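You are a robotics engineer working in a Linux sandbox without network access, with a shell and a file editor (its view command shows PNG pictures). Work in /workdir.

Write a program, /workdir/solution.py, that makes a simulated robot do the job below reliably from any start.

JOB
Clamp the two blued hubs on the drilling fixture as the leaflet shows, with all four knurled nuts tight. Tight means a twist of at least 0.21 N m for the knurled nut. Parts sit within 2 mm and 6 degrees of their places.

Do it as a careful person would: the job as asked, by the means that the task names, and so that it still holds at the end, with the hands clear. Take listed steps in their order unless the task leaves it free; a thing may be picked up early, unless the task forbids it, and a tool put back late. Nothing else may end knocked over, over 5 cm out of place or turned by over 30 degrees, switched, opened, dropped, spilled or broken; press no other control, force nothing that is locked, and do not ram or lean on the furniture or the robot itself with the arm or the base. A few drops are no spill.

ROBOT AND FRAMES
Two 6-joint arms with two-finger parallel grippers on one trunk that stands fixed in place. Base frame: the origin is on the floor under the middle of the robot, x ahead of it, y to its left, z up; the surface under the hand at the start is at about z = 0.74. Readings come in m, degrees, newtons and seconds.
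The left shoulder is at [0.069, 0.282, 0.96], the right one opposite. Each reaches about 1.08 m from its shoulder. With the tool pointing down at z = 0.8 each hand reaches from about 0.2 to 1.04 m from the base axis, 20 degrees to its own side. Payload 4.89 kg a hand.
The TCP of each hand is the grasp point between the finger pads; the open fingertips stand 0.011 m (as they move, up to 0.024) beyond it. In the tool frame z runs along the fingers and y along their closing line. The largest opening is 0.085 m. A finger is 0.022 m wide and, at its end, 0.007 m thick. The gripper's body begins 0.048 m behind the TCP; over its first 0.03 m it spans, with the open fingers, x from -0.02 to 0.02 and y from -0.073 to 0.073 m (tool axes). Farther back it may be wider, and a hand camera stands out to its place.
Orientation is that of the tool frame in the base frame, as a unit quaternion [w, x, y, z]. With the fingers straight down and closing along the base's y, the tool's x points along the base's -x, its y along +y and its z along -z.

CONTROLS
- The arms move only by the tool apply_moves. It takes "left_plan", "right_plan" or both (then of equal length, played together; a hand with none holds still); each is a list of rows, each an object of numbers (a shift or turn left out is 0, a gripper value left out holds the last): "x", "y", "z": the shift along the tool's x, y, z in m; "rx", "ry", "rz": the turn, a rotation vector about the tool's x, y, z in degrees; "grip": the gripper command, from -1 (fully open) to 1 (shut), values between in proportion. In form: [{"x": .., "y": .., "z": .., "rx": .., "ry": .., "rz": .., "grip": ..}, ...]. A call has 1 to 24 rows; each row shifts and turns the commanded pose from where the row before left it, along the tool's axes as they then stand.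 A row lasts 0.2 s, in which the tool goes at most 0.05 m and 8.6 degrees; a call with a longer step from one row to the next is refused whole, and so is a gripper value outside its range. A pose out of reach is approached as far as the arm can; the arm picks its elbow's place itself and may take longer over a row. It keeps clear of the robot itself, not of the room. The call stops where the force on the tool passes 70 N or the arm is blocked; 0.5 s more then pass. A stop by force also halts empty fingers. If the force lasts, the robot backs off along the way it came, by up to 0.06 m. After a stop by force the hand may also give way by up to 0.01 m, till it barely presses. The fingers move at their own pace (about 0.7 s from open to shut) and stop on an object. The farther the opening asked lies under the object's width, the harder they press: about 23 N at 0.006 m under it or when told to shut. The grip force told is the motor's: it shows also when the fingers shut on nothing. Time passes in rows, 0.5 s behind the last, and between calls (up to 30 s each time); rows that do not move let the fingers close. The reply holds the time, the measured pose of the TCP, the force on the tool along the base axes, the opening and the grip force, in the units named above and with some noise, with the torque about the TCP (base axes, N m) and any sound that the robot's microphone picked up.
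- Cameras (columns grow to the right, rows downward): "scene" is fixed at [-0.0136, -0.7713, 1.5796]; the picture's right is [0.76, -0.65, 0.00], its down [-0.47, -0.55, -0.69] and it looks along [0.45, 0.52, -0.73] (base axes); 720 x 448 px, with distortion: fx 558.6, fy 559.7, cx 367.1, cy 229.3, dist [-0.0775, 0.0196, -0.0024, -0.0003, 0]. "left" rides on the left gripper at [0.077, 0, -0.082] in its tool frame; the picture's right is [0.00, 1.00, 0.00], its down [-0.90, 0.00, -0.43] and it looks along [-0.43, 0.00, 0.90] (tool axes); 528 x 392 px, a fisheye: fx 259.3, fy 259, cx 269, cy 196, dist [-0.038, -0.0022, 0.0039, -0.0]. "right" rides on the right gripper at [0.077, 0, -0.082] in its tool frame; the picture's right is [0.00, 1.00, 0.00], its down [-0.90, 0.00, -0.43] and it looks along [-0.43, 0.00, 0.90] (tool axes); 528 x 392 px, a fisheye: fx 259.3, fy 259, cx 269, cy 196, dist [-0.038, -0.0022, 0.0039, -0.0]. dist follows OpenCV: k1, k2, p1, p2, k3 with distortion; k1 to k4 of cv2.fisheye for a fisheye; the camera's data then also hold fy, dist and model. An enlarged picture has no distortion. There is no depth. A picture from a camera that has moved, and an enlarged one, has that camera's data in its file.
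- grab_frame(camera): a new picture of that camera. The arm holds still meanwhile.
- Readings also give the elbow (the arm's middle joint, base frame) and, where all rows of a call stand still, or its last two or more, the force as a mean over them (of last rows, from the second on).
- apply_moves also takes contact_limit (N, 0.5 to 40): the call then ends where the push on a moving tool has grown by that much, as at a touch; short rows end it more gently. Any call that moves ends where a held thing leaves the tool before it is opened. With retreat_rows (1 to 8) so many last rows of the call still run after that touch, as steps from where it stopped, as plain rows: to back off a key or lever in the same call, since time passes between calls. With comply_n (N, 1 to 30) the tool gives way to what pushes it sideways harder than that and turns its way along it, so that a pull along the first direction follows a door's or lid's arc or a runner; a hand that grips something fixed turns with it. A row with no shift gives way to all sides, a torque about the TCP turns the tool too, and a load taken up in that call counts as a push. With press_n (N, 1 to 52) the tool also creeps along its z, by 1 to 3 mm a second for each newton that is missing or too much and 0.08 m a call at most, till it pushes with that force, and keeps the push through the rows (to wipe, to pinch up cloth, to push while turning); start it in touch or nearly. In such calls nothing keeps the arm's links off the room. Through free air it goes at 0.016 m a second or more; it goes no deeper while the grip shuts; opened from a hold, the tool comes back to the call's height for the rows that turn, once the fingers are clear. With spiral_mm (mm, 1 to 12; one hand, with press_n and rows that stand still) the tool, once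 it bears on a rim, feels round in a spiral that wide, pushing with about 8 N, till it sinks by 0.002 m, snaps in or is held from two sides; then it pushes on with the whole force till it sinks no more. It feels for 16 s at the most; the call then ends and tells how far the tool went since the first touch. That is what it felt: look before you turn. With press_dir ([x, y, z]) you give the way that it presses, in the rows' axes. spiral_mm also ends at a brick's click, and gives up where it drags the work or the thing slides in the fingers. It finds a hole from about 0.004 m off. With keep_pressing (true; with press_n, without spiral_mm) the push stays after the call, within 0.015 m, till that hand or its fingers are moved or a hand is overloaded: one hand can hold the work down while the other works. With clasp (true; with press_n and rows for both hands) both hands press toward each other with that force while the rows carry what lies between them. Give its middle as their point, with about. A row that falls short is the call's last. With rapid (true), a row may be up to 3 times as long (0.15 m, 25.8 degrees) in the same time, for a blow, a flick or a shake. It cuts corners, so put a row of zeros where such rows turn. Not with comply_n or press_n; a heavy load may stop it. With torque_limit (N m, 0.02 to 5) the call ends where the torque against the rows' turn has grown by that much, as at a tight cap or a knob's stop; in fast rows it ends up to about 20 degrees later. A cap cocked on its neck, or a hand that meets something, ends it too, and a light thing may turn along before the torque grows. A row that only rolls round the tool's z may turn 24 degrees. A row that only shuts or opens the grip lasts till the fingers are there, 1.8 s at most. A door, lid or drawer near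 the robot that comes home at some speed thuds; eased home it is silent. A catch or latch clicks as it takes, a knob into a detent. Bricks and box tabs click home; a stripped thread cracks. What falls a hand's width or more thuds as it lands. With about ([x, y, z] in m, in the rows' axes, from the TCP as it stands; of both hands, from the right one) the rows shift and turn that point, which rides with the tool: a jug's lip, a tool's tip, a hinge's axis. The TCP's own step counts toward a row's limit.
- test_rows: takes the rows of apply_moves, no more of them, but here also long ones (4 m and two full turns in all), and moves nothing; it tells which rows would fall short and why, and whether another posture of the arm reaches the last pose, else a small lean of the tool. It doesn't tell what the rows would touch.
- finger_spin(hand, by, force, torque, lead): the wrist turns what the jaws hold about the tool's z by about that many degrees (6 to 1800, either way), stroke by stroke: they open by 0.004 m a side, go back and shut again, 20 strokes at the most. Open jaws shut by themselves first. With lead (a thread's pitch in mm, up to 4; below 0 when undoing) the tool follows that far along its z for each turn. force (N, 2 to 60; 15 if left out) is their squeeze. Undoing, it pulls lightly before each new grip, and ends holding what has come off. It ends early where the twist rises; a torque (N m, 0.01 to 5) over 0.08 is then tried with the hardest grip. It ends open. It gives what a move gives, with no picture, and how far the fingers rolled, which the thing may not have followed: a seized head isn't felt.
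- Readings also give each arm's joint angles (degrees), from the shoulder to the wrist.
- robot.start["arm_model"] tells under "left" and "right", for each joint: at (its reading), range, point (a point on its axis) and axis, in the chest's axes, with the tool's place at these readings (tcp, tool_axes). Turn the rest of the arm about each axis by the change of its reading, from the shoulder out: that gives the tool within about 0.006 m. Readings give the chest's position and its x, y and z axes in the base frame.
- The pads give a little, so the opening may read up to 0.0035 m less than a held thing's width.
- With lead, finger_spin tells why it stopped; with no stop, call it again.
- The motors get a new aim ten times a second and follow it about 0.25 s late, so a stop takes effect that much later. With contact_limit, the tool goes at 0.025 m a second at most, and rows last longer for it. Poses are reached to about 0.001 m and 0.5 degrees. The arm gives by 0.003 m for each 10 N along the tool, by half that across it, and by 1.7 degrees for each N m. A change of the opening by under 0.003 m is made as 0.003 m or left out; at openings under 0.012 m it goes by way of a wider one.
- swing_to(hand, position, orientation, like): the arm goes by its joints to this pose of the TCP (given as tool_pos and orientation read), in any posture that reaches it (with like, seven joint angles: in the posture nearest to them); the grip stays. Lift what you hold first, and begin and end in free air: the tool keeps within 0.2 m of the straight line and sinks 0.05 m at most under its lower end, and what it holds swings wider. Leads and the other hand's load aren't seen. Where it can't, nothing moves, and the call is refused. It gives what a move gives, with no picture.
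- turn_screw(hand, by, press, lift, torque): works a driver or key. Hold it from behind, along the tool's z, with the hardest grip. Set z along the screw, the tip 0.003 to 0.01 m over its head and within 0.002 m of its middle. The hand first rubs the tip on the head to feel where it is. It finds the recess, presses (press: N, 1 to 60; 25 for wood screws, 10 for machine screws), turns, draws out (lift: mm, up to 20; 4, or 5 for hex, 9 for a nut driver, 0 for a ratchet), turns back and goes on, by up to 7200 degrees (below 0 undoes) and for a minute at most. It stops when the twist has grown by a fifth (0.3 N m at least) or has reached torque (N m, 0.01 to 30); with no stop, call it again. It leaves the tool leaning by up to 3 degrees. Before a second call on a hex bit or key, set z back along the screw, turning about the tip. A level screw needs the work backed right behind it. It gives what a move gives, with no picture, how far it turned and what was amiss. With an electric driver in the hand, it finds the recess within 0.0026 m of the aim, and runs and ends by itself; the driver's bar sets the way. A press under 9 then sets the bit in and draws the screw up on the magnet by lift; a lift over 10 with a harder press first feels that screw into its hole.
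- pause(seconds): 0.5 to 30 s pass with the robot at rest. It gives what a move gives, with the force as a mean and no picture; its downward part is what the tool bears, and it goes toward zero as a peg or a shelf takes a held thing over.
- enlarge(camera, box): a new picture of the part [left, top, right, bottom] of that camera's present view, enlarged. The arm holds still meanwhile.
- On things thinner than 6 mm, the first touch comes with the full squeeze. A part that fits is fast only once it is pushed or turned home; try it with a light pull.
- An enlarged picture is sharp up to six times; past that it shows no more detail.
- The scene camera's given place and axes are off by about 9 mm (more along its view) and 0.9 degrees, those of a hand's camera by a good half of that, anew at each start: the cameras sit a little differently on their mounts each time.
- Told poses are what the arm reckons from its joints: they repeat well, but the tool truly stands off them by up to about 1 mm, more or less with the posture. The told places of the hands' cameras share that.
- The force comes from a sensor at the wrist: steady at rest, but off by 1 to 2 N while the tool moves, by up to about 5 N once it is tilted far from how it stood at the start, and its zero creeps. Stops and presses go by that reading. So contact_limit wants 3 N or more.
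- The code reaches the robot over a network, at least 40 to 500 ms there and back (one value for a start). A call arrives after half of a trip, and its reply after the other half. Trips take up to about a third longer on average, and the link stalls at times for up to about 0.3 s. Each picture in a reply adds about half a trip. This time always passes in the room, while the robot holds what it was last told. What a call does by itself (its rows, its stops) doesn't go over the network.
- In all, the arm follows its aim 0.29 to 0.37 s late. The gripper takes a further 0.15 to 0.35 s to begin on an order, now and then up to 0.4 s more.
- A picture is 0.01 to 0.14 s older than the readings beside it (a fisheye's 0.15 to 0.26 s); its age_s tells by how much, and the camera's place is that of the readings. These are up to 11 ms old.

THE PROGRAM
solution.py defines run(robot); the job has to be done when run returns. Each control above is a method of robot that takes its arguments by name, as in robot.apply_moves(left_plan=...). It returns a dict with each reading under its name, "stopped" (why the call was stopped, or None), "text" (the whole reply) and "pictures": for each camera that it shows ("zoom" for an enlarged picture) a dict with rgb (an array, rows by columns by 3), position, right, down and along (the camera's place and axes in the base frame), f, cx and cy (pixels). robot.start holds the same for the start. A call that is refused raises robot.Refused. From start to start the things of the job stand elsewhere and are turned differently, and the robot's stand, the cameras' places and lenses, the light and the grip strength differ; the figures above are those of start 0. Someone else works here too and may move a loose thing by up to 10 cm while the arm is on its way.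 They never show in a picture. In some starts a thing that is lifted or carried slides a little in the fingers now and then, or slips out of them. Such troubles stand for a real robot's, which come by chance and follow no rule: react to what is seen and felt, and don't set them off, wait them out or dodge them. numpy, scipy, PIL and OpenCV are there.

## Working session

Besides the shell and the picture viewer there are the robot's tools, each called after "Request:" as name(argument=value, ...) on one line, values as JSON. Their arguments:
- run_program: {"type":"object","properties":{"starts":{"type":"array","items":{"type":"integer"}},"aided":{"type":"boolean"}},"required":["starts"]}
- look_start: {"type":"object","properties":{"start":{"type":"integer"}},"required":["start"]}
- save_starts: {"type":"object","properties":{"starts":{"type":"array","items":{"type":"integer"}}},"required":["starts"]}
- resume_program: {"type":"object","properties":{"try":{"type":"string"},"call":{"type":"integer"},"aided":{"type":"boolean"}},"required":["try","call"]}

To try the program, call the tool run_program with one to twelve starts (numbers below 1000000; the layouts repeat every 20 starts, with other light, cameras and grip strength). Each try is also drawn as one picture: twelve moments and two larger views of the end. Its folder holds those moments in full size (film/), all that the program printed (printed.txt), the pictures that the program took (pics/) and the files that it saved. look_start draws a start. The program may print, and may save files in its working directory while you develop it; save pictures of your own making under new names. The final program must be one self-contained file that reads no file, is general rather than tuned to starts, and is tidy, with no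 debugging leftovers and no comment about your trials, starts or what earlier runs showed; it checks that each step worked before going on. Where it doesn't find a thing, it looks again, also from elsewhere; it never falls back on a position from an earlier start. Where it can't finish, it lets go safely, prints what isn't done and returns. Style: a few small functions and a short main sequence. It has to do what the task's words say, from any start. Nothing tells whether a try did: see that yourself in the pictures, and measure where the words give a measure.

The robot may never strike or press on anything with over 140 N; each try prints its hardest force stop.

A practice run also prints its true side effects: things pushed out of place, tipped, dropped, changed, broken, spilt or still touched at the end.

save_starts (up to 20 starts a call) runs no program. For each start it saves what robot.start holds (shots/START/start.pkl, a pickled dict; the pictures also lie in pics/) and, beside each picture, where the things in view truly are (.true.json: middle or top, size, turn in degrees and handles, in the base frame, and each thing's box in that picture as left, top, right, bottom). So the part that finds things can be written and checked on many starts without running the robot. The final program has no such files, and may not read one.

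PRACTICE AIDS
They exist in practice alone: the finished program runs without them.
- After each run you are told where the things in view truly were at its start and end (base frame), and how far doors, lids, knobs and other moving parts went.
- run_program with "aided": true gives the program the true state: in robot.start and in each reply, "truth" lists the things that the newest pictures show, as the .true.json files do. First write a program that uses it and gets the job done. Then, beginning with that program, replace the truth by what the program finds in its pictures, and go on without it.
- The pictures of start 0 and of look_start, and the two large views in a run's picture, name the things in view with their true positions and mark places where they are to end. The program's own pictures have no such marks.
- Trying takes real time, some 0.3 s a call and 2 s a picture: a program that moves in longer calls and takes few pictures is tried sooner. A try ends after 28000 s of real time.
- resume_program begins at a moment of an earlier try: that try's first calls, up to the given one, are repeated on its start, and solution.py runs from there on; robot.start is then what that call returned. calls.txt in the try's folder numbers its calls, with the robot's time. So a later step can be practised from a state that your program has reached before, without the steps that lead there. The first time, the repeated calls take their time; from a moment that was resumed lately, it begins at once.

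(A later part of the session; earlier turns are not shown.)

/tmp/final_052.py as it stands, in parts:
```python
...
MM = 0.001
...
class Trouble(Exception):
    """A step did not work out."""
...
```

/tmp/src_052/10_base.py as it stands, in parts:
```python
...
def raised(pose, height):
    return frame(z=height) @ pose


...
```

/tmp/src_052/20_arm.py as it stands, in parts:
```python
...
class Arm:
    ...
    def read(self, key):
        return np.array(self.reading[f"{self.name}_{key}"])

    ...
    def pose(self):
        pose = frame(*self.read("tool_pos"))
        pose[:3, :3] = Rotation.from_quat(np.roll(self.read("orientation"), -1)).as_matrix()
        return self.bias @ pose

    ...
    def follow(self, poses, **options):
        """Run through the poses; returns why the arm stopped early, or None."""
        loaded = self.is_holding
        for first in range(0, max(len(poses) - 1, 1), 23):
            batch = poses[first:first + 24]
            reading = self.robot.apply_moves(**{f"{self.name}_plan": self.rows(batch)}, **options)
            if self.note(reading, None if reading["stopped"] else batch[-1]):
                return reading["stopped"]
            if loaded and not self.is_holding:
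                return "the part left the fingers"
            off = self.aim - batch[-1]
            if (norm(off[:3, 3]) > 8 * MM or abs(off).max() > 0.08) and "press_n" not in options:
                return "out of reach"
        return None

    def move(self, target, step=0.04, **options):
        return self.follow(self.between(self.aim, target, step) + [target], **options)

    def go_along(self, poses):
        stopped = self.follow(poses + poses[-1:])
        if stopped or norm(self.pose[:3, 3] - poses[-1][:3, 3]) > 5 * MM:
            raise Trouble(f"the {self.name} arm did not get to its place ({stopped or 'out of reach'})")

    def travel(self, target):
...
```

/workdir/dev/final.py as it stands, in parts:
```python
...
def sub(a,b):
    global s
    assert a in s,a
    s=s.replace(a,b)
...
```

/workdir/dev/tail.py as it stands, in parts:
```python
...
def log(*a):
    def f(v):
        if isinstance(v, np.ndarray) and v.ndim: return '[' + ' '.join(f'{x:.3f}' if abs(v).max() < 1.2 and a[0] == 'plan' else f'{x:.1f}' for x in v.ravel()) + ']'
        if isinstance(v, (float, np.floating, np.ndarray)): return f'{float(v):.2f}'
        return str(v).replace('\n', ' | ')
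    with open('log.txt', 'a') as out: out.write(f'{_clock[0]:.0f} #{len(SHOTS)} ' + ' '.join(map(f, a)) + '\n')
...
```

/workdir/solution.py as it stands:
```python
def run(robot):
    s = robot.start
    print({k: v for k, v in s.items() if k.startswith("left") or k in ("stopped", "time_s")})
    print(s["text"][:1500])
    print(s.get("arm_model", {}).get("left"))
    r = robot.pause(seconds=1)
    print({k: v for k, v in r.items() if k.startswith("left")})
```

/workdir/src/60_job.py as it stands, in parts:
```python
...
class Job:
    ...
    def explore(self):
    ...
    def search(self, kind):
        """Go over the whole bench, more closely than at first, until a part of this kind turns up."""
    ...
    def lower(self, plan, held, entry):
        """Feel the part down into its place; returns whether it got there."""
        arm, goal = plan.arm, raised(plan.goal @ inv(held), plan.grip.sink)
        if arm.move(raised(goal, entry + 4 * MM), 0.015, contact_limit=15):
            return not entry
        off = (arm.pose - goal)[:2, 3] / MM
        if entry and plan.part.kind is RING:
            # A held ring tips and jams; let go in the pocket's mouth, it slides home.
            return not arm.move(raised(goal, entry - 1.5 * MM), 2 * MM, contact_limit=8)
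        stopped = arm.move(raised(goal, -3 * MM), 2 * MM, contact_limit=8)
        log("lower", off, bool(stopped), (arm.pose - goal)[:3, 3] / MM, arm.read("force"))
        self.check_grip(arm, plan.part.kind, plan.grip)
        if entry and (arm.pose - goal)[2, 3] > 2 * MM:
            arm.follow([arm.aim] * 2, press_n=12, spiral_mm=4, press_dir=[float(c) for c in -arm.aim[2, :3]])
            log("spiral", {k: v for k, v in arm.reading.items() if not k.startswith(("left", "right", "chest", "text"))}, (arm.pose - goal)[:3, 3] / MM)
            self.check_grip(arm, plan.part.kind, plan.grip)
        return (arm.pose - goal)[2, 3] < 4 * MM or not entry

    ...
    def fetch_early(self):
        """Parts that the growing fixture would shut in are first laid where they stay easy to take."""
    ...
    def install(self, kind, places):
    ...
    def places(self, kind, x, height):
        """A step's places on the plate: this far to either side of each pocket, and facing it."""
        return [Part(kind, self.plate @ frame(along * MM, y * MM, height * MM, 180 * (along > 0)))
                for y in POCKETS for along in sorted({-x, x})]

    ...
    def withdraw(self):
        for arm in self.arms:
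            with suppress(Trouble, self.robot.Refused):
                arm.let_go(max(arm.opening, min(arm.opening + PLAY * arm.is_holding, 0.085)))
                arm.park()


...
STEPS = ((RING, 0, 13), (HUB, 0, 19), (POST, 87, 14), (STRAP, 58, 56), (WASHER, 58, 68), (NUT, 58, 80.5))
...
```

Request:
resume_program(try="053_start171", call=201)

```text
start 171: the program ran to its end; ended at 376 s after 1 calls; force stops 0; side effects: none; picture: runs/054_start171/film.png
truly, at the start (base frame, m): nest ring middle [0.575, 0.447, 0.756], turned -29.0 degrees; blued hub middle [0.837, -0.327, 0.776], turned 4.0 degrees; nest ring middle [0.88, 0.329, 0.756], turned -71.0 degrees; blued hub middle [0.663, -0.234, 0.776], turned -8.0 degrees; heel post middle [0.8, 0.447, 0.765], turned 29.0 degrees; strap clamp middle [0.525, -0.175, 0.746], turned 120.0 degrees; thick washer middle [0.742, 0.375, 0.768], turned -90.0 degrees; heel post middle [0.677, 0.198, 0.765], turned 99.0 degrees; strap clamp middle [0.641, -0.41, 0.746], turned 43.0 degrees; thick washer middle [0.742, 0.325, 0.768], turned -90.0 degrees; heel post middle [0.705, 0.145, 0.765], turned -162.0 degrees; strap clamp middle [0.568, -0.269, 0.746], turned 62.0 degrees; thick washer middle [0.742, 0.275, 0.768], turned -90.0 degrees; heel post middle [0.572, 0.005, 0.765], turned 19.0 degrees; strap clamp middle [0.804, -0.176, 0.746], turned -175.0 degrees; thick washer middle [0.742, 0.225, 0.768], turned -90.0 degrees
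truly, at the end (base frame, m): nest ring middle [0.695, -0.065, 0.769], turned -72.0 degrees; blued hub middle [0.695, 0.065, 0.795], turned 34.0 degrees; nest ring middle [0.695, 0.065, 0.769], turned -87.0 degrees; blued hub middle [0.695, -0.065, 0.795], turned 6.0 degrees; heel post middle [0.782, -0.065, 0.779], turned -1.0 degrees; strap clamp middle [0.525, -0.175, 0.746], turned 120.0 degrees; thick washer middle [0.742, 0.375, 0.768], turned -90.0 degrees; heel post middle [0.608, -0.065, 0.779], turned 85.0 degrees; strap clamp middle [0.641, -0.41, 0.746], turned 43.0 degrees; thick washer middle [0.742, 0.325, 0.768], turned -90.0 degrees; heel post middle [0.782, 0.065, 0.779], turned -133.0 degrees; strap clamp middle [0.568, -0.269, 0.746], turned 62.0 degrees; thick washer middle [0.742, 0.275, 0.768], turned -90.0 degrees; heel post middle [0.608, 0.065, 0.779], turned 19.0 degrees; strap clamp middle [0.804, -0.176, 0.746], turned -175.0 degrees; thick washer middle [0.742, 0.225, 0.768], turned -90.0 degrees
{'stopped': None, 'time_s': 374.0, 'left_tool_pos': [0.3558, 0.6596, 1.1184], 'left_orientation': [-0.001, -0.385, 0.923, -0.001], 'left_force': [0.3, -0.3, 0.8], 'left_moment': [0.05, 0.0, 0.01], 'left_grip_width': 0.0279, 'left_grip_force': 0.1, 'left_joint angles': [-59.6, -18.5, 0.0, 108.9, 90.2, 90.0, -14.3], 'left_elbow': [-0.0022, 0.3001, 1.3631], "left joints allow a turn about the tool's z of": [160.0, -190.0]}
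time_s: 374.0
left_tool_pos: [0.3558, 0.6596, 1.1184]
left_orientation: [-0.001, -0.385, 0.923, -0.001]
left_force: [0.3, -0.3, 0.8]
left_moment: [0.05, 0.0, 0.01]
left_grip_width: 0.0279
left_grip_force: 0.1
left_joint angles: [-59.6, -18.5, 0.0, 108.9, 90.2, 90.0, -14.3]
left_elbow: [-0.0022, 0.3001, 1.3631]
right_tool_pos: [0.3639, -0.662, 1.1172]
right_orientation: [0.001, 0.379, 0.925, 0.001]
right_force: [-0.3, 0.3, 0.4]
right_moment: [-0.04, 0.0, 0.02]
right_grip_width: 0.0279
right_grip_force: 0.1
right_joint angles: [-58.9, -17.5, 0.0, 108.4, 91.0, 89.8, -14.3]
right_elbow: [0.0, -0.307, 1.365]
left joints allow a turn about the tool's z of: [160.0, -190.0]
chest position: [0.0002, -0.0001, 0.96]
chest axes: [[1.0, 0.0001, 0.0], [-0.0001, 1.0, 0.0], [0.0, 0.0, 1.0]]
{'at': [-7.58, 8.51, 0.0, 96.41, 104.93, 89.98, -7.58], 'range': [[-170.0, 170.0], [-95.0, 112.0], [0.0, 0.0], [2.0, 164.0], [-66.0, 273.0], [-170.0, 170.0], [-175.0, 175.0]], 'point': [[0.06, 0.42, 0.0], [0.0782, 0.2832, 0.0], [0.0782, 0.2832, 0.0], [0.1233, 0.4214, 0.4203], [0.4988, 0.4713, 0.3194], [0.5155, 0.3454, 0.3194], [0.6147, 0.3586, 0.2194]], 'axis': [[0.0, 0.0, -1.0], [-0.1319, 0.9913, 0.0], [0.0, 0.0, 0.0], [-0.1319, 0.9913, 0.0], [0.1319, -0.9913, 0.0], [0.9913, 0.1319, 0.0002], [-0.0002, 0.0003, 1.0]], 'slides': [False, False, False, False, False, False, False], 'tcp': [0.6147, 0.3586, 0.0774], 'tool_axes': [[-1.0, 0.0001, -0.0002], [0.0001, 1.0, -0.0003], [0.0002, -0.0003, -1.0]]}
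{'left_tool_pos': [0.356, 0.6596, 1.1184], 'left_orientation': [-0.001, -0.385, 0.923, 0.0], 'left_force': [0.3, -0.4, 0.7], 'left_mean force': [0.26, -0.41, 0.68], 'left_moment': [0.07, 0.01, 0.01], 'left_grip_width': 0.0279, 'left_grip_force': 0.0, 'left_joint angles': [-59.6, -18.5, 0.0, 108.8, 90.2, 90.0, -14.3], 'left_elbow': [-0.0022, 0.3001, 1.3631]}
```

```bash
cd /workdir && grep -a -h "out of reach" runs/*/log.txt runs/*/printed.txt | cut -c1-140 | sort | uniq -c | head; grep -a -c "nest ring does not sit" runs/0[34]*/log.txt | awk -F: '{n++; s+=($2>0)} END {print s, "of", n}'; python3 - <<'E'
exec(open('/tmp/sub.py').read())
sub('20_arm.py','''        stopped = self.follow(poses + poses[-1:])
        if stopped or norm(self.pose[:3, 3] - poses[-1][:3, 3]) > 5 * MM:
            raise Trouble(f"the {self.name} arm did not get to its place ({stopped or 'out of reach'})")
''','''        """Run through the poses; what the arm drifts on a long way is made up at the end."""
        for way in (poses, poses[-1:]):
            stopped = self.follow(way + poses[-1:])
            if stopped:
                break
            if norm(self.pose[:3, 3] - poses[-1][:3, 3]) < 5 * MM:
                return
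        raise Trouble(f"the {self.name} arm did not get to its place ({stopped or 'out of reach'})")
''')
sub('20_arm.py','norm(off[:3, 3]) > 8 * MM or','norm(off[:3, 3]) > 15 * MM or')
E
python3 dev/final.py; diff /tmp/final_052.py solution.py; cat src/40_bench.py
```

```text
      1  to its place ({stopped or 'out of reach'})")
      1 144 #32 ~~~~^^^^^^^ |   File "solution.py", line 1186, in run |     job.install(kind, job.places(kind, x, height)) |     ~~~~~~~~~~~^^^^^^^^
      1 230 #32 Traceback (most recent call last): |   File "solution.py", line 1506, in run |     _run(robot) |     ~~~~^^^^^^^ |   File "solution.
      1 300 #46   at [406.1 -224.2 828.1] 17.60 19.90 from [643.2 64.4 749.0] the left arm did not get to its place (out of reach)
      1 300 #46 TROUBLE the left arm did not get to its place (out of reach)
      1 <run_path>.Trouble: the right arm did not get to its place (out of reach)
      1 Stopped: the left arm did not get to its place (out of reach).
3 of 45
once []
1581 lines; long: []
204c204
<             if (norm(off[:3, 3]) > 8 * MM or abs(off).max() > 0.08) and "press_n" not in options:
---
>             if (norm(off[:3, 3]) > 15 * MM or abs(off).max() > 0.08) and "press_n" not in options:
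212,214c212,219
<         stopped = self.follow(poses + poses[-1:])
<         if stopped or norm(self.pose[:3, 3] - poses[-1][:3, 3]) > 5 * MM:
<             raise Trouble(f"the {self.name} arm did not get to its place ({stopped or 'out of reach'})")
---
>         """Run through the poses; what the arm drifts on a long way is made up at the end."""
>         for way in (poses, poses[-1:]):
>             stopped = self.follow(way + poses[-1:])
>             if stopped:
>                 break
>             if norm(self.pose[:3, 3] - poses[-1][:3, 3]) < 5 * MM:
>                 return
>         raise Trouble(f"the {self.name} arm did not get to its place ({stopped or 'out of reach'})")
# ---------------------------------------------------------------- what is on the bench

@dataclass(eq=False)
class Part:
    kind: Kind
    pose: np.ndarray
    look: Look = None
    quality: float = 0.0
    failed: list = field(default_factory=list)    # the grips that were tried on it in vain

    def __post_init__(self):
        self.look = self.look or self.kind.looks[0]

    @property
    def middle(self):
        return carry(self.pose, [0, 0, max(solid[5] for solid in self.kind.solids) / 2])

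    def distance(self, points):
        """How far each point is from the part; about zero or less inside it."""
        solids = np.array(self.kind.solids)
        local = carry(inv(self.pose), points)[..., None, :]
        beside = norm(np.maximum(abs(local[..., :2] - solids[:, :2]) - solids[:, 2:4], 0), axis=-1) - solids[:, 4]
        return np.maximum(beside, np.maximum(local[..., 2] - solids[:, 5], -local[..., 2])).min(-1)


def distance(parts, points):
    return np.min([part.distance(points) for part in parts] + [np.ones(points.shape[:-1])], 0)


def in_sight(view, points, parts):
    """Whether nothing of these parts stands between the points and the camera."""
    rays = unit(view.pose[:3, 3] - points)
    along = np.array([2, 6, 10, 15, 20, 26, 33, 41, 50, 60, 72, 85, 100])[:, None, None] * MM
    return (distance(parts, points + along * rays) > 0.3 * MM).all(0)


def locate(view, kind, look, pose, others):
    """Fit a part near this pose; its quality tells how well the picture's edges bear it out."""
    found = []
    turns = np.arange(-9, 10, 1.5) if len(look.yaws) > 1 else [0]
    for start in (pose, spun(pose, 180)) if kind is STRAP else (pose,):
        edges = look.edges[in_sight(view, carry(start, look.edges[:, 0]), others)]
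        if len(edges) < 0.4 * len(look.edges):
            return Part(kind, pose, look)
        fitted = refine(view, look, align(view, edges, start, turns), edges, (1.2, 0.8, 0.5))
        found.append(Part(kind, fitted, look, view.agreement(edges, fitted) / look.clarity))
    return max(found, key=lambda part: part.quality)


def tilted(kind, look):
    """The look's resting pose and, for a lying part, the same with one end propped up."""
    for tilt in range(-48, 49, 12) if len(look.yaws) > 1 else [0]:
        pose = frame(tilt=tilt) @ look.rest
        yield raised(pose, kind.lowest(look.rest) - kind.lowest(pose))


def settle(views, kind, look, pose):
    """Fit a part to several pictures; it leaves its height and tilt only where that fits clearly better."""
    middle = frame(*Part(kind, pose).middle)

    def where(numbers, _=None):
        return middle @ nudge(numbers) @ inv(middle) @ pose

    found = []
    for freedom, handicap in ((1e-6, 0.0), (1.0, 0.05)):
        slack = np.array([4 * MM, 4 * MM, 4 * MM * freedom, 0.2 * freedom, 0.2 * freedom, 0.15])
        fitted = where(fit(views, look.edges, where, slack, (2, 1.2, 0.8, 0.5)))
        quality = np.mean([view.agreement(look.edges, fitted) for view in views]) / look.clarity
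        sunk = kind.lowest(pose) - kind.lowest(fitted)    # a small depth in what it rests on is an error of the fit
        found.append(Part(kind, raised(fitted, sunk * (0 < sunk < 2 * MM)), look, quality - handicap))
    return max(found, key=lambda part: part.quality)


class Bench:
    """The parts as they were last seen."""

    def __init__(self):
        self.furniture, self.seated, self.loose = {}, [], []
        self.wanted = list(LOOSE)
        self.spots = grid(range(200, 1001, 20), range(-700, 701, 20), BENCH / MM)
        self.on_mat = np.zeros(len(self.spots), bool)

    def others(self, part=None):
        return [other for other in [*self.furniture.values(), *self.seated, *self.loose] if other is not part]

    def staying(self, parts):
        """What is sure to stay where it is, or may do so, when one of these parts is taken."""
        return self.others(parts[0] if len(parts) == 1 else None)

    def placed(self, kind):
        return [part for part in self.seated if part.kind is kind]

    def lying(self, kind):
        return [part for part in self.loose if part.kind is kind]

    def at_hand(self, kind):
        return [part for part in self.lying(kind) if len(part.failed) < 7]

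    def finish(self, kind):
        """All parts of this kind are in place, so nothing else can be one."""
        self.wanted.remove(kind)
        self.loose = [part for part in self.loose if part.kind is not kind]

    def shows(self, view, part):
        """Whether the picture shows the part in this pose."""
        seen = locate(view, part.kind, part.look, part.pose, self.others(part))
        log("confirm", (seen.pose - part.pose)[:2, 3] / MM, seen.quality)
        return seen.quality > 0.4 and gap(seen.pose, part.pose) < 3 * MM

    def find_furniture(self, kind, views):
        """Note the best sighting of a fixed thing; returns whether it is known now."""
        for view in views:
            for _, pose in scan(view, kind.looks[0], most=2):
                edges = kind.looks[0].edges
                pose = refine(view, kind.looks[0], pose, edges, (12, 6, 3, 1.5))
                quality = view.agreement(edges, pose) * np.sqrt(len(view.project(edges, pose)[0]) / len(edges))
                known = self.furniture.get(kind)
                if quality > (min(known.quality, 0.8 if gap(pose, known.pose) > 5 * MM else 1) if known else 0.62):
                    self.furniture[kind] = Part(kind, pose, quality=quality)
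        return kind in self.furniture

    def candidates(self, view, kind, look):
        """Where a part of this kind may be in the picture, as (score, pose)."""
        pegs = PEGS if kind is WASHER and BLOCK in self.furniture else ()
        poses = [self.furniture[BLOCK].pose @ frame(-23 * MM, y * MM, 26 * MM) for y in pegs]
        return [(0.55, pose) for pose in poses if view.shows(carry(pose, circle(12, 5))).all()] + scan(view, look)

    def sightings(self, view):
        """The loose parts in a picture; larger ones go first and explain away what they cover."""
        fixed, found = [*self.furniture.values(), *self.seated], []
        for kind in self.wanted:
            for look in (look for look in kind.looks if not look.fallen):
                for score, pose in self.candidates(view, kind, look):
                    top = carry(pose, look.marks[0][1]).mean(0, keepdims=True)
                    foot = np.r_[top[0, :2], BENCH + 4 * MM]
                    if score > 0.4 and in_sight(view, top, fixed + found)[0] and distance(found, foot) > 4 * MM:
                        part = locate(view, kind, look, pose, fixed + found)
                        coloured = tone_score([view], look.marks, np.zeros((1, 3)), part.pose)[1].any()
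                        if (coloured or len(look.yaws) == 1) and part.quality > max(0.52, 1.25 - score):
                            found.append(part)
        return found

    def suspects(self, view, kind):
        """Places in the picture that have the colours of a fallen part, though nothing is known to be there."""
        rated = [(score, Part(kind, pose).middle)
                 for look in kind.looks if look.fallen for score, pose in scan(view, look)]
        spots = []
        for score, spot in sorted(rated, key=lambda pair: -pair[0]):
            on_bench = (norm(self.spots[self.on_mat] - spot, axis=1) < 0.08).any()
            free = distance(self.others(), spot) > 5 * MM and in_sight(view, spot[None], self.others())[0]
            if score > 0.7 and on_bench and free and all(norm(spot - other) > 0.06 for other in spots):
                spots.append(spot)
        return spots[:2]

    def update(self, view):
        """Take in a picture: note what it shows, and forget what it should have shown."""
        green = view.sample(view.tones["green"], self.spots[:, None] + circle(35, 0, count=12))
        self.on_mat |= view.shows(self.spots[:, None] + circle(35, 0, count=4)).all(1) & (green.mean(1) > 0.9)
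        seen = self.sightings(view)
        for old in list(self.loose):
            same = [new for new in seen if new.kind is old.kind and norm(new.middle - old.middle) < 12 * MM]
            seen = [new for new in seen if new not in same]
            points = carry(old.pose, old.look.edges[:, 0])
            plain = view.shows(points).mean() > 0.9 and in_sight(view, points, self.others(old) + seen).mean() > 0.6
            if same and not old.look.fallen:
                old.pose, old.look, old.quality = same[0].pose, same[0].look, same[0].quality
            elif plain:
                again = locate(view, old.kind, old.look, old.pose, self.others(old))
                if again.quality > 0.45:
                    old.pose = again.pose
                elif view.steep(old.middle):
                    self.loose.remove(old)
        for new in seen:
            rivals = [old for old in self.loose if min(old.distance(new.middle), new.distance(old.middle)) < 3 * MM]
            if all(new.quality > min(old.quality, 0.72) for old in rivals):
                self.loose = [old for old in self.loose if old not in rivals] + [new]

    def hunt(self, views, kind, point):
        """The best fit for a fallen part round a point; it may lie any way up, on other things or against them."""
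        near = [other for other in self.others() if other.distance(point) < 0.14]
        levels = {round(other.pose[2, 3] + solid[5], 3) for other in near for solid in other.kind.solids
                  if solid[2:5].max() > kind.radius / 2 and other.pose[2, 2] > 0.99 and other.kind is not LEAFLET}
        square = grid(np.arange(-90, 90), np.arange(-90, 90), 0)
        hopes = []
        for look, level in product(kind.looks, levels | {BENCH}):
            for rest in tilted(kind, look):
                rest = frame(*point[:2], level) @ rest
                shifts = square[distance(near, square + carry(rest, look.marks[0][1][0])) > 2 * MM]
                hopes += [(*hope, look) for hope in trace(views, look, rest, shifts)]
        found = [settle(views, kind, look, pose) for _, pose, look in sorted(hopes, key=lambda hope: -hope[0])[:12]]
        found = [part for part in found
                 if part.quality > 0.5 and distance(near, carry(part.pose, part.look.marks[0][1])).min() > MM
                 and distance(self.lying(kind) + self.placed(kind), part.middle) > MM]
        log("hunt", point / MM, *[((part.middle * 1000).round(1).tolist(), round(float(part.quality), 2), kind.looks.index(part.look), round(float(np.degrees(np.arccos(part.pose[2, 2].clip(-1, 1)))))) for part in sorted(found, key=lambda part: -part.quality)[:1]])
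        return max(found, key=lambda part: part.quality, default=None)

    def free_spots(self):
        """A few empty places on the green mat, near the fixture and apart from each other."""
        empty = self.spots[self.on_mat & (distance(self.others(), self.spots + [0, 0, 2 * MM]) > 0.06)]
        spots = []
        for spot in sorted(empty, key=lambda spot: norm(spot - self.furniture[PLATE].pose[:3, 3])):
            if len(spots) < 8 and all(norm(spot - other) > 0.09 for other in spots):
                spots.append(spot)
        return spots
```

```bash
cd /workdir && cp solution.py /tmp/final_055.py; rm -rf /tmp/src_055; cp -r src /tmp/src_055; for d in runs/044_start*; do echo -n "${d: -3}:$(grep -c enlarge $d/calls.txt)/$(grep -c pause $d/calls.txt) "; done; echo; cat dev/tail.py | head -70; cat > /tmp/p3.py <<'E'
def _run(robot):
    job = Job(robot)
    job.explore()
    job.fetch_early()
    for kind, x, height in STEPS[:1]:
        job.install(kind, job.places(kind, x, height))
    job.withdraw()
E
python3 - <<'E'
exec(open('/tmp/sub.py').read())
sub('60_job.py','''            return not arm.move(raised(goal, entry - 1.5 * MM), 2 * MM, contact_limit=8)
''','''            stopped = arm.move(raised(goal, entry - 1.5 * MM), 2 * MM, contact_limit=8)
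            log("ringlower", off, bool(stopped), (arm.pose - goal)[:3, 3] / MM, arm.read("force"), np.degrees(np.arccos((arm.pose @ held)[2, 2].clip(-1, 1))))
            return not stopped
''')
E
dev/build.sh /tmp/p3.py; cp /tmp/src_055/60_job.py /tmp/60_clean.py
```

```text
144:108/0 145:131/2 146:123/2 147:108/0 148:126/1 149:145/3 150:108/0 151:145/3 152:118/1 153:108/0 154:113/0 155:114/0 


import resource, pickle, sys, time, traceback
SHOTS, LOG = [], []
_clock = [0.0]
def log(*a):
    def f(v):
        if isinstance(v, np.ndarray) and v.ndim: return '[' + ' '.join(f'{x:.3f}' if abs(v).max() < 1.2 and a[0] == 'plan' else f'{x:.1f}' for x in v.ravel()) + ']'
        if isinstance(v, (float, np.floating, np.ndarray)): return f'{float(v):.2f}'
        return str(v).replace('\n', ' | ')
    with open('log.txt', 'a') as out: out.write(f'{_clock[0]:.0f} #{len(SHOTS)} ' + ' '.join(map(f, a)) + '\n')
_look = Arm.look
def _logged_look(arm, point, radius):
    v = _look(arm, point, radius); _clock[0] = arm.reading['time_s']
    SHOTS.append(dict(rgb=v.rgb.astype(np.uint8), f=v.focal, cx=v.centre[0], cy=v.centre[1], position=v.told[:3, 3], right=v.told[:3, 0], down=v.told[:3, 1], along=v.told[:3, 2], tool=v.tool, opening=v.opening, mount=arm.mount.copy(), tag=sys._getframe(1).f_code.co_name, hand=arm.name, point=np.array(point)))
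    return v
Arm.look = _logged_look
_run = run
def run(robot):
    t0 = time.time()
    try:
        _run(robot)
    except Exception:
        log(traceback.format_exc()[-900:]); print(traceback.format_exc()[-120:])
    log('real', time.time() - t0, 'cpu', time.process_time(), 'MB', resource.getrusage(0).ru_maxrss / 1000, resource.getrlimit(resource.RLIMIT_AS), resource.getrlimit(resource.RLIMIT_CPU))
    pickle.dump(SHOTS, open('shots.pkl', 'wb'))
_note = Arm.note
def _logged_note(arm, reading, aim=None):
    r = _note(arm, reading, aim)
    if r and 'torque grew' not in r:
        log('STOP', reading['time_s'], arm.name, [sys._getframe(k).f_code.co_name for k in (1, 2, 3, 4)], r, arm.pose[:3, 3] / MM, arm.read('force'))
    return r
Arm.note = _logged_note
```

Request:
run_program(starts=[159,161,163,167])

```text
start 159: the program ran to its end; ended at 215 s after 92 calls; force stops 0; side effects: none; picture: runs/055_start159/film.png
truly, at the start (base frame, m): nest ring middle [0.323, 0.05, 0.756], turned -47.0 degrees; blued hub middle [0.367, -0.283, 0.776], turned -44.0 degrees; nest ring middle [0.355, 0.386, 0.756], turned 143.0 degrees; blued hub middle [0.641, -0.415, 0.776], turned -66.0 degrees; heel post middle [0.665, 0.331, 0.765], turned -97.0 degrees; strap clamp middle [0.396, -0.179, 0.746], turned 23.0 degrees; thick washer middle [0.564, 0.394, 0.768], turned -88.0 degrees; heel post middle [0.624, 0.103, 0.765], turned -28.0 degrees; strap clamp middle [0.571, -0.219, 0.746], turned -145.0 degrees; thick washer middle [0.565, 0.344, 0.768], turned -88.0 degrees; heel post middle [0.48, 0.304, 0.765], turned -73.0 degrees; strap clamp middle [0.486, -0.168, 0.746], turned -48.0 degrees; thick washer middle [0.567, 0.294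, 0.768], turned -88.0 degrees; heel post middle [0.426, 0.388, 0.765], turned 163.0 degrees; strap clamp middle [0.49, -0.304, 0.746], turned -57.0 degrees; thick washer middle [0.569, 0.244, 0.768], turned -88.0 degrees
truly, at the end (base frame, m): nest ring middle [0.495, 0.115, 0.769], turned -29.0 degrees; blued hub middle [0.367, -0.283, 0.776], turned -44.0 degrees; nest ring middle [0.495, -0.015, 0.769], turned 115.0 degrees; blued hub middle [0.641, -0.415, 0.776], turned -66.0 degrees; heel post middle [0.665, 0.331, 0.765], turned -97.0 degrees; strap clamp middle [0.396, -0.179, 0.746], turned 23.0 degrees; thick washer middle [0.564, 0.394, 0.768], turned -88.0 degrees; heel post middle [0.624, 0.103, 0.765], turned -28.0 degrees; strap clamp middle [0.571, -0.219, 0.746], turned -145.0 degrees; thick washer middle [0.565, 0.344, 0.768], turned -88.0 degrees; heel post middle [0.48, 0.304, 0.765], turned -73.0 degrees; strap clamp middle [0.486, -0.168, 0.746], turned -48.0 degrees; thick washer middle [0.567, 0.294, 0.768], turned -88.0 degrees; heel post middle [0.426, 0.388, 0.765], turned 163.0 degrees; strap clamp middle [0.49, -0.304, 0.746], turned -57.0 degrees; thick washer middle [0.569, 0.244, 0.768], turned -88.0 degrees

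start 161: the program ran to its end; ended at 181 s after 92 calls; force stops 0; side effects: none; picture: runs/055_start161/film.png
truly, at the start (base frame, m): nest ring middle [0.372, -0.028, 0.756], turned -104.0 degrees; blued hub middle [0.381, -0.459, 0.776], turned -37.0 degrees; nest ring middle [0.796, 0.15, 0.756], turned -42.0 degrees; blued hub middle [0.446, -0.313, 0.776], turned 63.0 degrees; heel post middle [0.419, 0.28, 0.765], turned -70.0 degrees; strap clamp middle [0.698, -0.227, 0.746], turned 171.0 degrees; thick washer middle [0.507, 0.257, 0.768], turned -82.0 degrees; heel post middle [0.471, 0.323, 0.765], turned 25.0 degrees; strap clamp middle [0.581, -0.329, 0.746], turned -17.0 degrees; thick washer middle [0.514, 0.207, 0.768], turned -82.0 degrees; heel post middle [0.549, 0.383, 0.765], turned 173.0 degrees; strap clamp middle [0.576, -0.562, 0.746], turned 15.0 degrees; thick washer middle [0.521, 0.158, 0.768], turned -82.0 degrees; heel post middle [0.683, -0.087, 0.765], turned 85.0 degrees; strap clamp middle [0.677, -0.407, 0.746], turned -87.0 degrees; thick washer middle [0.527, 0.108, 0.768], turned -82.0 degrees
truly, at the end (base frame, m): nest ring middle [0.544, -0.214, 0.773], turned -102.0 degrees; blued hub middle [0.381, -0.459, 0.776], turned -37.0 degrees; nest ring middle [0.545, -0.085, 0.769], turned -58.0 degrees; blued hub middle [0.446, -0.313, 0.776], turned 63.0 degrees; heel post middle [0.419, 0.28, 0.765], turned -70.0 degrees; strap clamp middle [0.698, -0.227, 0.746], turned 171.0 degrees; thick washer middle [0.507, 0.257, 0.768], turned -82.0 degrees; heel post middle [0.471, 0.323, 0.765], turned 25.0 degrees; strap clamp middle [0.581, -0.329, 0.746], turned -17.0 degrees; thick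 washer middle [0.514, 0.207, 0.768], turned -82.0 degrees; heel post middle [0.549, 0.383, 0.765], turned 173.0 degrees; strap clamp middle [0.576, -0.562, 0.746], turned 15.0 degrees; thick washer middle [0.521, 0.158, 0.768], turned -82.0 degrees; heel post middle [0.683, -0.087, 0.765], turned 85.0 degrees; strap clamp middle [0.677, -0.407, 0.746], turned -87.0 degrees; thick washer middle [0.527, 0.108, 0.768], turned -82.0 degrees

start 163: the program ran to its end; ended at 257 s after 129 calls; force stops 0; side effects: none; picture: runs/055_start163/film.png
truly, at the start (base frame, m): nest ring middle [0.319, 0.172, 0.756], turned 86.0 degrees; blued hub middle [0.402, -0.28, 0.776], turned 11.0 degrees; nest ring middle [0.289, 0.02, 0.756], turned -92.0 degrees; blued hub middle [0.516, -0.366, 0.776], turned 157.0 degrees; heel post middle [0.355, 0.105, 0.765], turned 95.0 degrees; strap clamp middle [0.61, -0.016, 0.746], turned -169.0 degrees; thick washer middle [0.492, 0.275, 0.768], turned -90.0 degrees; heel post middle [0.468, 0.069, 0.765], turned 93.0 degrees; strap clamp middle [0.293, -0.105, 0.746], turned -38.0 degrees; thick washer middle [0.492, 0.225, 0.768], turned -90.0 degrees; heel post middle [0.588, 0.22, 0.765], turned -21.0 degrees; strap clamp middle [0.583, -0.231, 0.746], turned -49.0 degrees; thick washer middle [0.492, 0.175, 0.768], turned -90.0 degrees; heel post middle [0.376, 0.197, 0.765], turned -173.0 degrees; strap clamp middle [0.529, -0.474, 0.746], turned -74.0 degrees; thick washer middle [0.492, 0.125, 0.768], turned -90.0 degrees
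truly, at the end (base frame, m): nest ring middle [0.445, -0.165, 0.769], turned 41.0 degrees; blued hub middle [0.402, -0.28, 0.776], turned 11.0 degrees; nest ring middle [0.445, -0.034, 0.769], turned -92.0 degrees; blued hub middle [0.516, -0.366, 0.776], turned 157.0 degrees; heel post middle [0.355, 0.105, 0.765], turned 95.0 degrees; strap clamp middle [0.61, -0.016, 0.746], turned -169.0 degrees; thick washer middle [0.492, 0.275, 0.768], turned -90.0 degrees; heel post middle [0.468, 0.069, 0.765], turned 93.0 degrees; strap clamp middle [0.293, -0.105, 0.746], turned -38.0 degrees; thick washer middle [0.492, 0.225, 0.768], turned -90.0 degrees; heel post middle [0.588, 0.22, 0.765], turned -21.0 degrees; strap clamp middle [0.583, -0.231, 0.746], turned -49.0 degrees; thick washer middle [0.492, 0.175, 0.768], turned -90.0 degrees; heel post middle [0.376, 0.197, 0.765], turned -173.0 degrees; strap clamp middle [0.529, -0.474, 0.746], turned -74.0 degrees; thick washer middle [0.492, 0.125, 0.768], turned -90.0 degrees

start 167: the program ran to its end; ended at 209 s after 96 calls; force stops 0; side effects: none; picture: runs/055_start167/film.png
truly, at the start (base frame, m): nest ring middle [0.304, 0.095, 0.756], turned 110.0 degrees; blued hub middle [0.597, -0.178, 0.776], turned -5.0 degrees; nest ring middle [0.381, 0.443, 0.756], turned 161.0 degrees; blued hub middle [0.475, -0.392, 0.776], turned -36.0 degrees; heel post middle [0.708, 0.235, 0.765], turned 15.0 degrees; strap clamp middle [0.564, -0.288, 0.746], turned -72.0 degrees; thick washer middle [0.475, 0.287, 0.768], turned -91.0 degrees; heel post middle [0.645, 0.236, 0.765], turned -35.0 degrees; strap clamp middle [0.451, -0.259, 0.746], turned 82.0 degrees; thick washer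 middle [0.475, 0.237, 0.768], turned -91.0 degrees; heel post middle [0.315, 0.172, 0.765], turned -65.0 degrees; strap clamp middle [0.356, -0.432, 0.746], turned -6.0 degrees; thick washer middle [0.474, 0.187, 0.768], turned -91.0 degrees; heel post middle [0.632, -0.011, 0.765], turned 150.0 degrees; strap clamp middle [0.344, -0.288, 0.746], turned -28.0 degrees; thick washer middle [0.473, 0.137, 0.768], turned -91.0 degrees
truly, at the end (base frame, m): nest ring middle [0.445, 0.015, 0.769], turned 140.0 degrees; blued hub middle [0.597, -0.178, 0.776], turned -5.0 degrees; nest ring middle [0.445, -0.115, 0.769], turned 86.0 degrees; blued hub middle [0.475, -0.392, 0.776], turned -36.0 degrees; heel post middle [0.708, 0.235, 0.765], turned 15.0 degrees; strap clamp middle [0.564, -0.288, 0.746], turned -72.0 degrees; thick washer middle [0.475, 0.287, 0.768], turned -91.0 degrees; heel post middle [0.645, 0.236, 0.765], turned -35.0 degrees; strap clamp middle [0.451, -0.259, 0.746], turned 82.0 degrees; thick washer middle [0.475, 0.237, 0.768], turned -91.0 degrees; heel post middle [0.315, 0.172, 0.765], turned -65.0 degrees; strap clamp middle [0.356, -0.432, 0.746], turned -6.0 degrees; thick washer middle [0.474, 0.187, 0.768], turned -91.0 degrees; heel post middle [0.632, -0.011, 0.765], turned 150.0 degrees; strap clamp middle [0.344, -0.288, 0.746], turned -28.0 degrees; thick washer middle [0.473, 0.137, 0.768], turned -91.0 degrees
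```

```bash
cd /workdir && cp /tmp/final_055.py solution.py; for d in runs/055_start*; do echo "== $d"; grep -a -v "calibrated\|around\|explored" $d/log.txt | cut -c1-170; done; echo; grep -a -h -A8 "plan nest ring" runs/03[3-9]*/log.txt runs/04*/log.txt | grep -a confirm | awk '{print $NF}' | sort -n | tr '\n' ' '
```

```text
== runs/055_start159
128 #26 plan nest ring left [0.323 0.051] 4.45 58.00 0 0 [0.495 0.115] True
152 #28 look [0.1 -0.2] [0.1 -0.2] -0.00 0.91
152 #28 take None [-0.1 -0.1 0.5] 57.50 [-1.2 -0.8 0.4]
162 #29   fit 0 [-0.3 -0.1 -0.0] 0.88
162 #29   fit 0 [-0.7 0.0 0.5] 0.89
162 #29   fit 2 [-2.4 0.5 -0.6] 0.63
162 #29   fit 4 [1.6 -0.6 -4.1] 0.43
162 #29   fit 0 [-0.7 0.0 0.5] 0.89
162 #29 ringlower [-0.2 0.1] False [-0.1 -0.1 10.7] [0.0 0.6 -1.3] 0.10
172 #30 confirm [-0.1 0.0] 0.94
172 #30 plan nest ring left [0.355 0.387] 14.55 58.00 15 0 [0.495 -0.015] True
181 #32 look [0.1 -0.1] [0.1 -0.1] -0.00 0.91
181 #32 take None [0.4 0.2 -0.5] 57.20 [1.4 0.4 -0.3]
195 #33   fit 0 [-0.7 0.1 0.2] 0.86
195 #33   fit 0 [-0.8 0.2 1.0] 0.91
195 #33   fit 2 [-0.8 0.2 1.0] 0.91
195 #33   fit 4 [-3.0 1.5 -1.0] 0.65
195 #33   fit 0 [-0.8 0.2 1.0] 0.91
195 #33 ringlower [0.2 0.0] False [0.1 0.0 10.6] [1.4 -0.4 -2.1] 0.34
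206 #34 confirm [-0.1 -0.5] 0.91
206 #34 real 165.74 cpu 29.62 MB 385.31 (-1, -1) (-1, -1)
== runs/055_start161
110 #26 plan nest ring left [0.797 0.150] 4.35 58.00 0 0 [0.545 -0.085] True
131 #28 look [-0.0 -0.6] [-0.0 -0.6] -0.00 0.91
131 #28 take None [0.0 -0.1 -0.9] 57.60 [0.1 -1.0 0.8]
141 #29   fit 0 [0.3 -0.5 0.0] 0.87
141 #29   fit 0 [0.1 -0.2 0.6] 0.89
141 #29   fit 2 [-1.1 0.4 -1.3] 0.65
141 #29   fit 4 [-0.1 0.1 -3.7] 0.28
141 #29   fit 0 [0.1 -0.2 0.6] 0.89
141 #29 ringlower [0.4 -0.6] False [0.1 -0.4 11.1] [0.5 -0.4 -1.7] 0.16
147 #30 confirm [-0.0 -0.0] 0.94
147 #30 plan nest ring left [0.374 -0.027] 4.73 58.00 0 0 [0.545 -0.215] True
153 #32 look [-0.0 -0.3] [-0.0 -0.3] 0.00 0.92
153 #32 take None [-0.5 -0.3 -0.5] 57.20 [0.6 -0.2 0.7]
163 #33   fit 0 [-0.0 -0.5 0.0] 0.80
163 #33   fit 0 [-0.3 0.1 1.0] 0.91
163 #33   fit 2 [-1.4 1.1 -0.9] 0.65
163 #33   fit 4 [-1.1 1.4 -3.2] 0.31
163 #33   fit 0 [-0.3 0.1 1.0] 0.91
163 #33 ringlower [-0.5 0.2] False [-0.4 -0.1 11.2] [0.0 -0.9 -0.8] 0.15
172 #34 confirm [-0.5 -0.7] 0.68
172 #34 real 149.85 cpu 28.83 MB 387.21 (-1, -1) (-1, -1)
== runs/055_start163
112 #26 plan nest ring left [0.289 0.020] 4.52 58.00 0 0 [0.445 -0.035] True
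136 #28 look [0.2 0.2] [0.2 0.2] 0.00 0.83
136 #28 take None [-0.1 -0.1 -0.7] 58.00 [-0.4 -0.5 0.1]
144 #29   fit 0 [0.5 0.1 0.0] 0.76
144 #29   fit 0 [-0.1 0.7 0.9] 0.85
144 #29   fit 2 [-1.1 1.3 -0.8] 0.58
144 #29   fit 4 [-0.7 0.5 -3.8] 0.28
144 #29   fit 0 [-0.1 0.7 0.9] 0.85
144 #29 ringlower [0.3 -0.2] False [0.2 -0.1 10.1] [-0.1 -0.1 -1.9] 0.23
153 #30 confirm [4.6 -2.2] 0.67
153 #30 TROUBLE the nest ring does not sit in its place
170 #33 confirm [1.9 -2.0] 0.83
170 #33 confirm [4.6 -2.6] 0.83
170 #33 confirm [3.9 0.5] 0.78
190 #37 hunt [449.7 -36.5 756.0] ([446.9, -36.1, 773.6], 0.84, 0, 9)
190 #37 plan nest ring left [0.445 -0.035] 11.82 58.00 -15 0 [0.445 -0.035] True
201 #39 look [0.6 0.1] [0.6 0.1] 0.00 0.88
201 #39 take None [0.3 -0.1 -0.4] 57.70 [-0.6 0.6 0.9]
208 #40   fit 0 [-0.5 0.9 -0.2] 0.77
208 #40   fit 0 [-0.2 0.7 -0.3] 0.79
208 #40   fit 2 [-0.2 0.7 -0.3] 0.79
208 #40   fit 4 [-1.3 0.9 -3.5] 0.32
208 #40   fit 0 [-1.3 1.5 -1.3] 0.58
208 #40 ringlower [-0.2 -0.4] False [0.2 -0.4 10.6] [-0.4 0.9 -1.6] 0.24
214 #41 confirm [0.3 0.5] 0.87
214 #41 plan nest ring right [0.321 0.172] 7.24 58.00 0 0 [0.445 -0.165] True
232 #43 look [0.3 0.3] [0.3 0.3] -0.00 0.95
232 #43 take None [-0.0 -0.1 0.1] 58.00 [0.7 0.0 -0.1]
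244 #44   fit 0 [-0.3 -0.2 -0.0] 0.88
244 #44   fit 0 [-0.8 -0.3 0.7] 0.90
244 #44   fit 2 [-1.6 -0.5 -1.2] 0.65
244 #44   fit 4 [0.3 0.1 -3.9] 0.33
244 #44   fit 0 [-0.8 -0.3 0.7] 0.90
244 #44 ringlower [-0.0 0.1] False [-0.3 -0.1 10.7] [0.4 -0.4 -1.7] 0.49
251 #45 confirm [0.1 0.0] 0.97
251 #45 real 199.97 cpu 35.78 MB 379.22 (-1, -1) (-1, -1)
== runs/055_start167
115 #26 plan nest ring right [0.303 0.095] 6.04 58.00 0 0 [0.444 0.015] True
147 #28 look [0.5 -0.2] [0.5 -0.2] 0.00 0.79
147 #28 take None [0.3 0.1 -0.0] 58.10 [-0.3 -1.3 0.7]
156 #29   fit 0 [0.2 -0.1 0.0] 0.68
156 #29   fit 0 [-0.6 -0.2 1.0] 0.79
156 #29   fit 2 [-1.9 -1.0 -0.5] 0.55
156 #29   fit 4 [-1.3 -0.9 -2.8] 0.24
156 #29   fit 0 [-0.6 -0.2 1.0] 0.79
156 #29 ringlower [0.1 -0.3] False [-0.0 -0.7 10.4] [0.2 -0.4 -1.9] 0.20
164 #30 confirm [-0.2 0.0] 0.84
164 #30 plan nest ring left [0.379 0.443] 13.17 58.00 0 0 [0.444 -0.115] True
176 #32 look [0.6 0.2] [0.6 0.2] -0.00 0.89
176 #32 take None [-0.2 -0.4 -0.1] 58.10 [-0.1 0.4 0.7]
190 #33   fit 0 [0.1 0.1 0.0] 0.90
190 #33   fit 0 [-0.1 0.3 0.4] 0.90
190 #33   fit 2 [-1.4 1.6 -0.5] 0.63
190 #33   fit 4 [0.6 -0.7 -4.5] 0.32
190 #33   fit 0 [-0.1 0.3 0.4] 0.90
190 #33 ringlower [-0.2 0.7] False [-0.0 -0.2 10.4] [-0.2 0.2 -2.2] 0.05
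200 #34 confirm [-0.3 -0.2] 0.94
200 #34 real 163.82 cpu 29.87 MB 388.02 (-1, -1) (-1, -1)

0.61 0.66 0.85 0.86 0.86 0.86 0.87 0.87 0.88 0.88 0.88 0.90 0.90 0.90 0.90 0.90 0.91 0.91 0.91 0.91 0.92 0.92 0.92 0.92 0.92 0.92 0.92 0.93 0.93 0.93 0.93 0.93 0.93 0.93 0.93 0.94 0.95 0.96 
```

```bash
cd /workdir && python3 - <<'E'
import glob,re
for f in sorted(glob.glob('runs/0[3-5]*/log.txt')):
    L=open(f,errors='ignore').read().split('\n'); cur=''
    for i,l in enumerate(L):
        if ' plan ' in l and 'TROUBLE' not in l: cur=l
        if 'confirm' in l and 'nest ring' in cur:
            t=l.replace('[',' ').replace(']',' ').split(); dx,dy,q=map(float,t[-3:])
            if q<0.82 or (dx*dx+dy*dy)**.5>1.0:
                print(f.split('/')[1],l,'|',L[i+1][:60])
                if 'TROUBLE' not in L[i+1] and 'confirm' not in L[i+1] and 'hunt' not in L[i+1] and 'around' not in L[i+1]:
                    c=''
                    for m in L[i:]:
                        if ' plan ' in m: c=m
                        if 'plan hub' in c and re.search('lower|spiral|TROUBLE|confirm|plan',m): print('        ',m[:130])
E
grep -n "def agreement" -A22 src/30_view.py; grep -n "^def fit" -A32 src/30_view.py
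```

```text
031_start112 146 #28 confirm [4.7 -2.3] 0.57 | 146 #28 TROUBLE the nest ring does not sit in its place
031_start112 162 #31 confirm [3.6 -3.5] 0.84 | 162 #31 confirm [4.9 -4.3] 0.72
031_start112 162 #31 confirm [4.9 -4.3] 0.72 | 162 #31 confirm [4.4 0.4] 0.79
031_start112 162 #31 confirm [4.4 0.4] 0.79 | 167 #32   around ('hub', [450.0, -110.0, 776.0], 0.92) ('knu
031_start116 175 #33 confirm [-4.4 1.7] 0.65 | 175 #33 TROUBLE the nest ring does not sit in its place
031_start116 190 #36 confirm [-5.7 0.9] 0.72 | 190 #36 confirm [-4.8 1.8] 0.82
031_start116 190 #36 confirm [-4.8 1.8] 0.82 | 190 #36 confirm [-3.7 3.1] 0.84
031_start116 190 #36 confirm [-3.7 3.1] 0.84 | 194 #37   around ('nest ring', [490.0, -63.0, 756.0], 0.92)
033_start121 155 #32 confirm [0.7 0.9] 0.66 | 155 #32 plan hub right [0.446 -0.312] 4.49 32.00 0 0 [0.545 
         155 #32 plan hub right [0.446 -0.312] 4.49 32.00 0 0 [0.545 -0.214] True
         177 #35 lower [-0.5 0.0] True [0.6 -0.4 0.2] [0.8 -0.3 -5.9]
         186 #36 confirm [0.6 0.1] 0.85
         186 #36 plan hub right [0.382 -0.459] 10.55 32.00 15 0 [0.545 -0.084] True
         205 #39 lower [0.2 0.4] True [-0.4 0.1 0.2] [0.6 0.1 -6.2]
         214 #40 confirm [-0.6 -0.2] 0.84
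033_start127 187 #34 confirm [1.9 -1.6] 0.91 | 187 #34 plan nest ring left [0.382 0.444] 13.40 58.00 0 0 [0
         213 #38 plan hub right [0.597 -0.178] 2.94 32.00 0 0 [0.446 -0.115] True
         237 #41 lower [-0.0 -0.4] True [-0.1 0.2 0.2] [0.4 0.0 -4.6]
         247 #42 confirm [-0.1 0.3] 0.93
         247 #42 plan hub right [0.476 -0.394] 3.90 32.00 0 0 [0.446 0.015] True
         264 #45 lower [0.2 -0.2] False [0.5 0.2 0.3] [-1.9 -1.6 2.4]
         273 #46 confirm [0.2 0.4] 0.93
033_start131 170 #35 confirm [3.3 -2.6] 0.61 | 170 #35 TROUBLE the nest ring does not sit in its place
033_start131 186 #38 confirm [0.7 -2.6] 0.92 | 186 #38 confirm [4.1 -2.9] 0.84
033_start131 186 #38 confirm [4.1 -2.9] 0.84 | 186 #38 confirm [3.3 -0.2] 0.84
033_start131 186 #38 confirm [3.3 -0.2] 0.84 | 190 #39   around ('heel post', [572.0, 6.0, 765.0], 0.92) ('
055_start161 172 #34 confirm [-0.5 -0.7] 0.68 | 172 #34 real 149.85 cpu 28.83 MB 387.21 (-1, -1) (-1, -1)
055_start163 153 #30 confirm [4.6 -2.2] 0.67 | 153 #30 TROUBLE the nest ring does not sit in its place
055_start163 170 #33 confirm [1.9 -2.0] 0.83 | 170 #33 confirm [4.6 -2.6] 0.83
055_start163 170 #33 confirm [4.6 -2.6] 0.83 | 170 #33 confirm [3.9 0.5] 0.78
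055_start163 170 #33 confirm [3.9 0.5] 0.78 | 174 #34   around ('knurled nut', [524.0, 51.0, 748.0], 0.73)
106:    def agreement(self, edges, pose, shifts=np.zeros(3)):
107-        """How well the picture's edges run along those of the shape: about 0 by chance, 1 at best."""
108-        seen, _, normals = self.project(edges, pose)
109-        grain = self.sample(self.grain, carry(pose, edges[seen, 0]) + shifts[..., None, :])
110-        return (grain * (normals @ [1, -1j]) ** 2).real.sum(-1) / max(len(seen), 0.3 * len(edges))
111-
112-    def snap(self, pixels, normals, reach):
113-        """For each pixel, the clearest edge point within reach along its normal."""
114-        offsets = np.linspace(-reach, reach, int(4 * reach) + 3)
115-        columns, rows = np.moveaxis(pixels[:, None] + normals[:, None] * offsets[:, None], -1, 0)
116-        slopes = [map_coordinates(self.slopes[..., c], [rows, columns], order=1, mode="nearest") for c in range(3)]
117-        strength = norm((np.array(slopes) * (normals @ [1, -1j])[:, None]).real, axis=0)
118-        peaks = (strength[:, 1:-1] >= strength[:, :-2]) & (strength[:, 1:-1] >= strength[:, 2:])
119-        rated = peaks * strength[:, 1:-1] * np.exp(-(offsets[1:-1] / reach) ** 2)
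120-        best = rated.argmax(1) + 1
121-        before, peak, after = (strength[np.arange(len(best)), best + k] for k in (-1, 0, 1))
122-        fine = np.clip(0.5 * (after - before) / np.maximum(2 * peak - before - after, 1e-6), -1, 1)
123-        found = offsets[best] + fine * (offsets[1] - offsets[0])
124-        return pixels + normals * found[:, None], ramp(rated.max(1), 0, 3 * np.median(abs(self.slopes[::8, ::8])) + 1)
125-
126-
127-def fit(views, edges, where, slack, reaches):
128-    """Fit a shape's edges to the pictures.
127:def fit(views, edges, where, slack, reaches):
128-    """Fit a shape's edges to the pictures.
129-
130-    where(numbers, view) gives the shape's pose; the numbers start at zero and are expected to stay
131-    within slack. The search for edges narrows through reaches (millimetres). Returns the numbers.
132-    """
133-    numbers = np.zeros(len(slack))
134-    for reach in reaches:
135-        matches = []
136-        for view in views:
137-            pose = where(numbers * slack, view)
138-            seen, pixels, normals = view.project(edges, pose)
139-            span = max(1.5, reach * MM * view.focal / norm(pose[:3, 3] - view.pose[:3, 3]))
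140-            found, weight = view.snap(pixels, normals, span)
141-            matches.append((view, edges[seen, 0], found, normals * weight[:, None] * 4 / span))
142-
143-        def misses(guess):
144-            apart = [((view.pixels(carry(where(guess * slack, view), points)) - found) * normals).sum(-1)
145-                     for view, points, found, normals in matches]
146-            return np.concatenate(apart + [guess])
147-
148-        numbers = least_squares(misses, numbers, loss="soft_l1", max_nfev=15).x
149-    return numbers * slack
150-
151-
152-def tone_score(views, marks, spots, turned):
153-    """Rate places for a thing by its colours; returns the places that pass, and their scores."""
154-    scores = np.ones(len(spots))
155-    for tone, points, least in marks:
156-        values = np.hstack([view.sample(view.tones[tone], spots[:, None] + carry(turned, points)) for view in views])
157-        share = np.nansum(values, 1) / np.maximum(np.isfinite(values).sum(1), 0.75 * values.shape[1])
158-        spots, scores = spots[share > least], (scores * share)[share > least]
159-    return spots, scores
```

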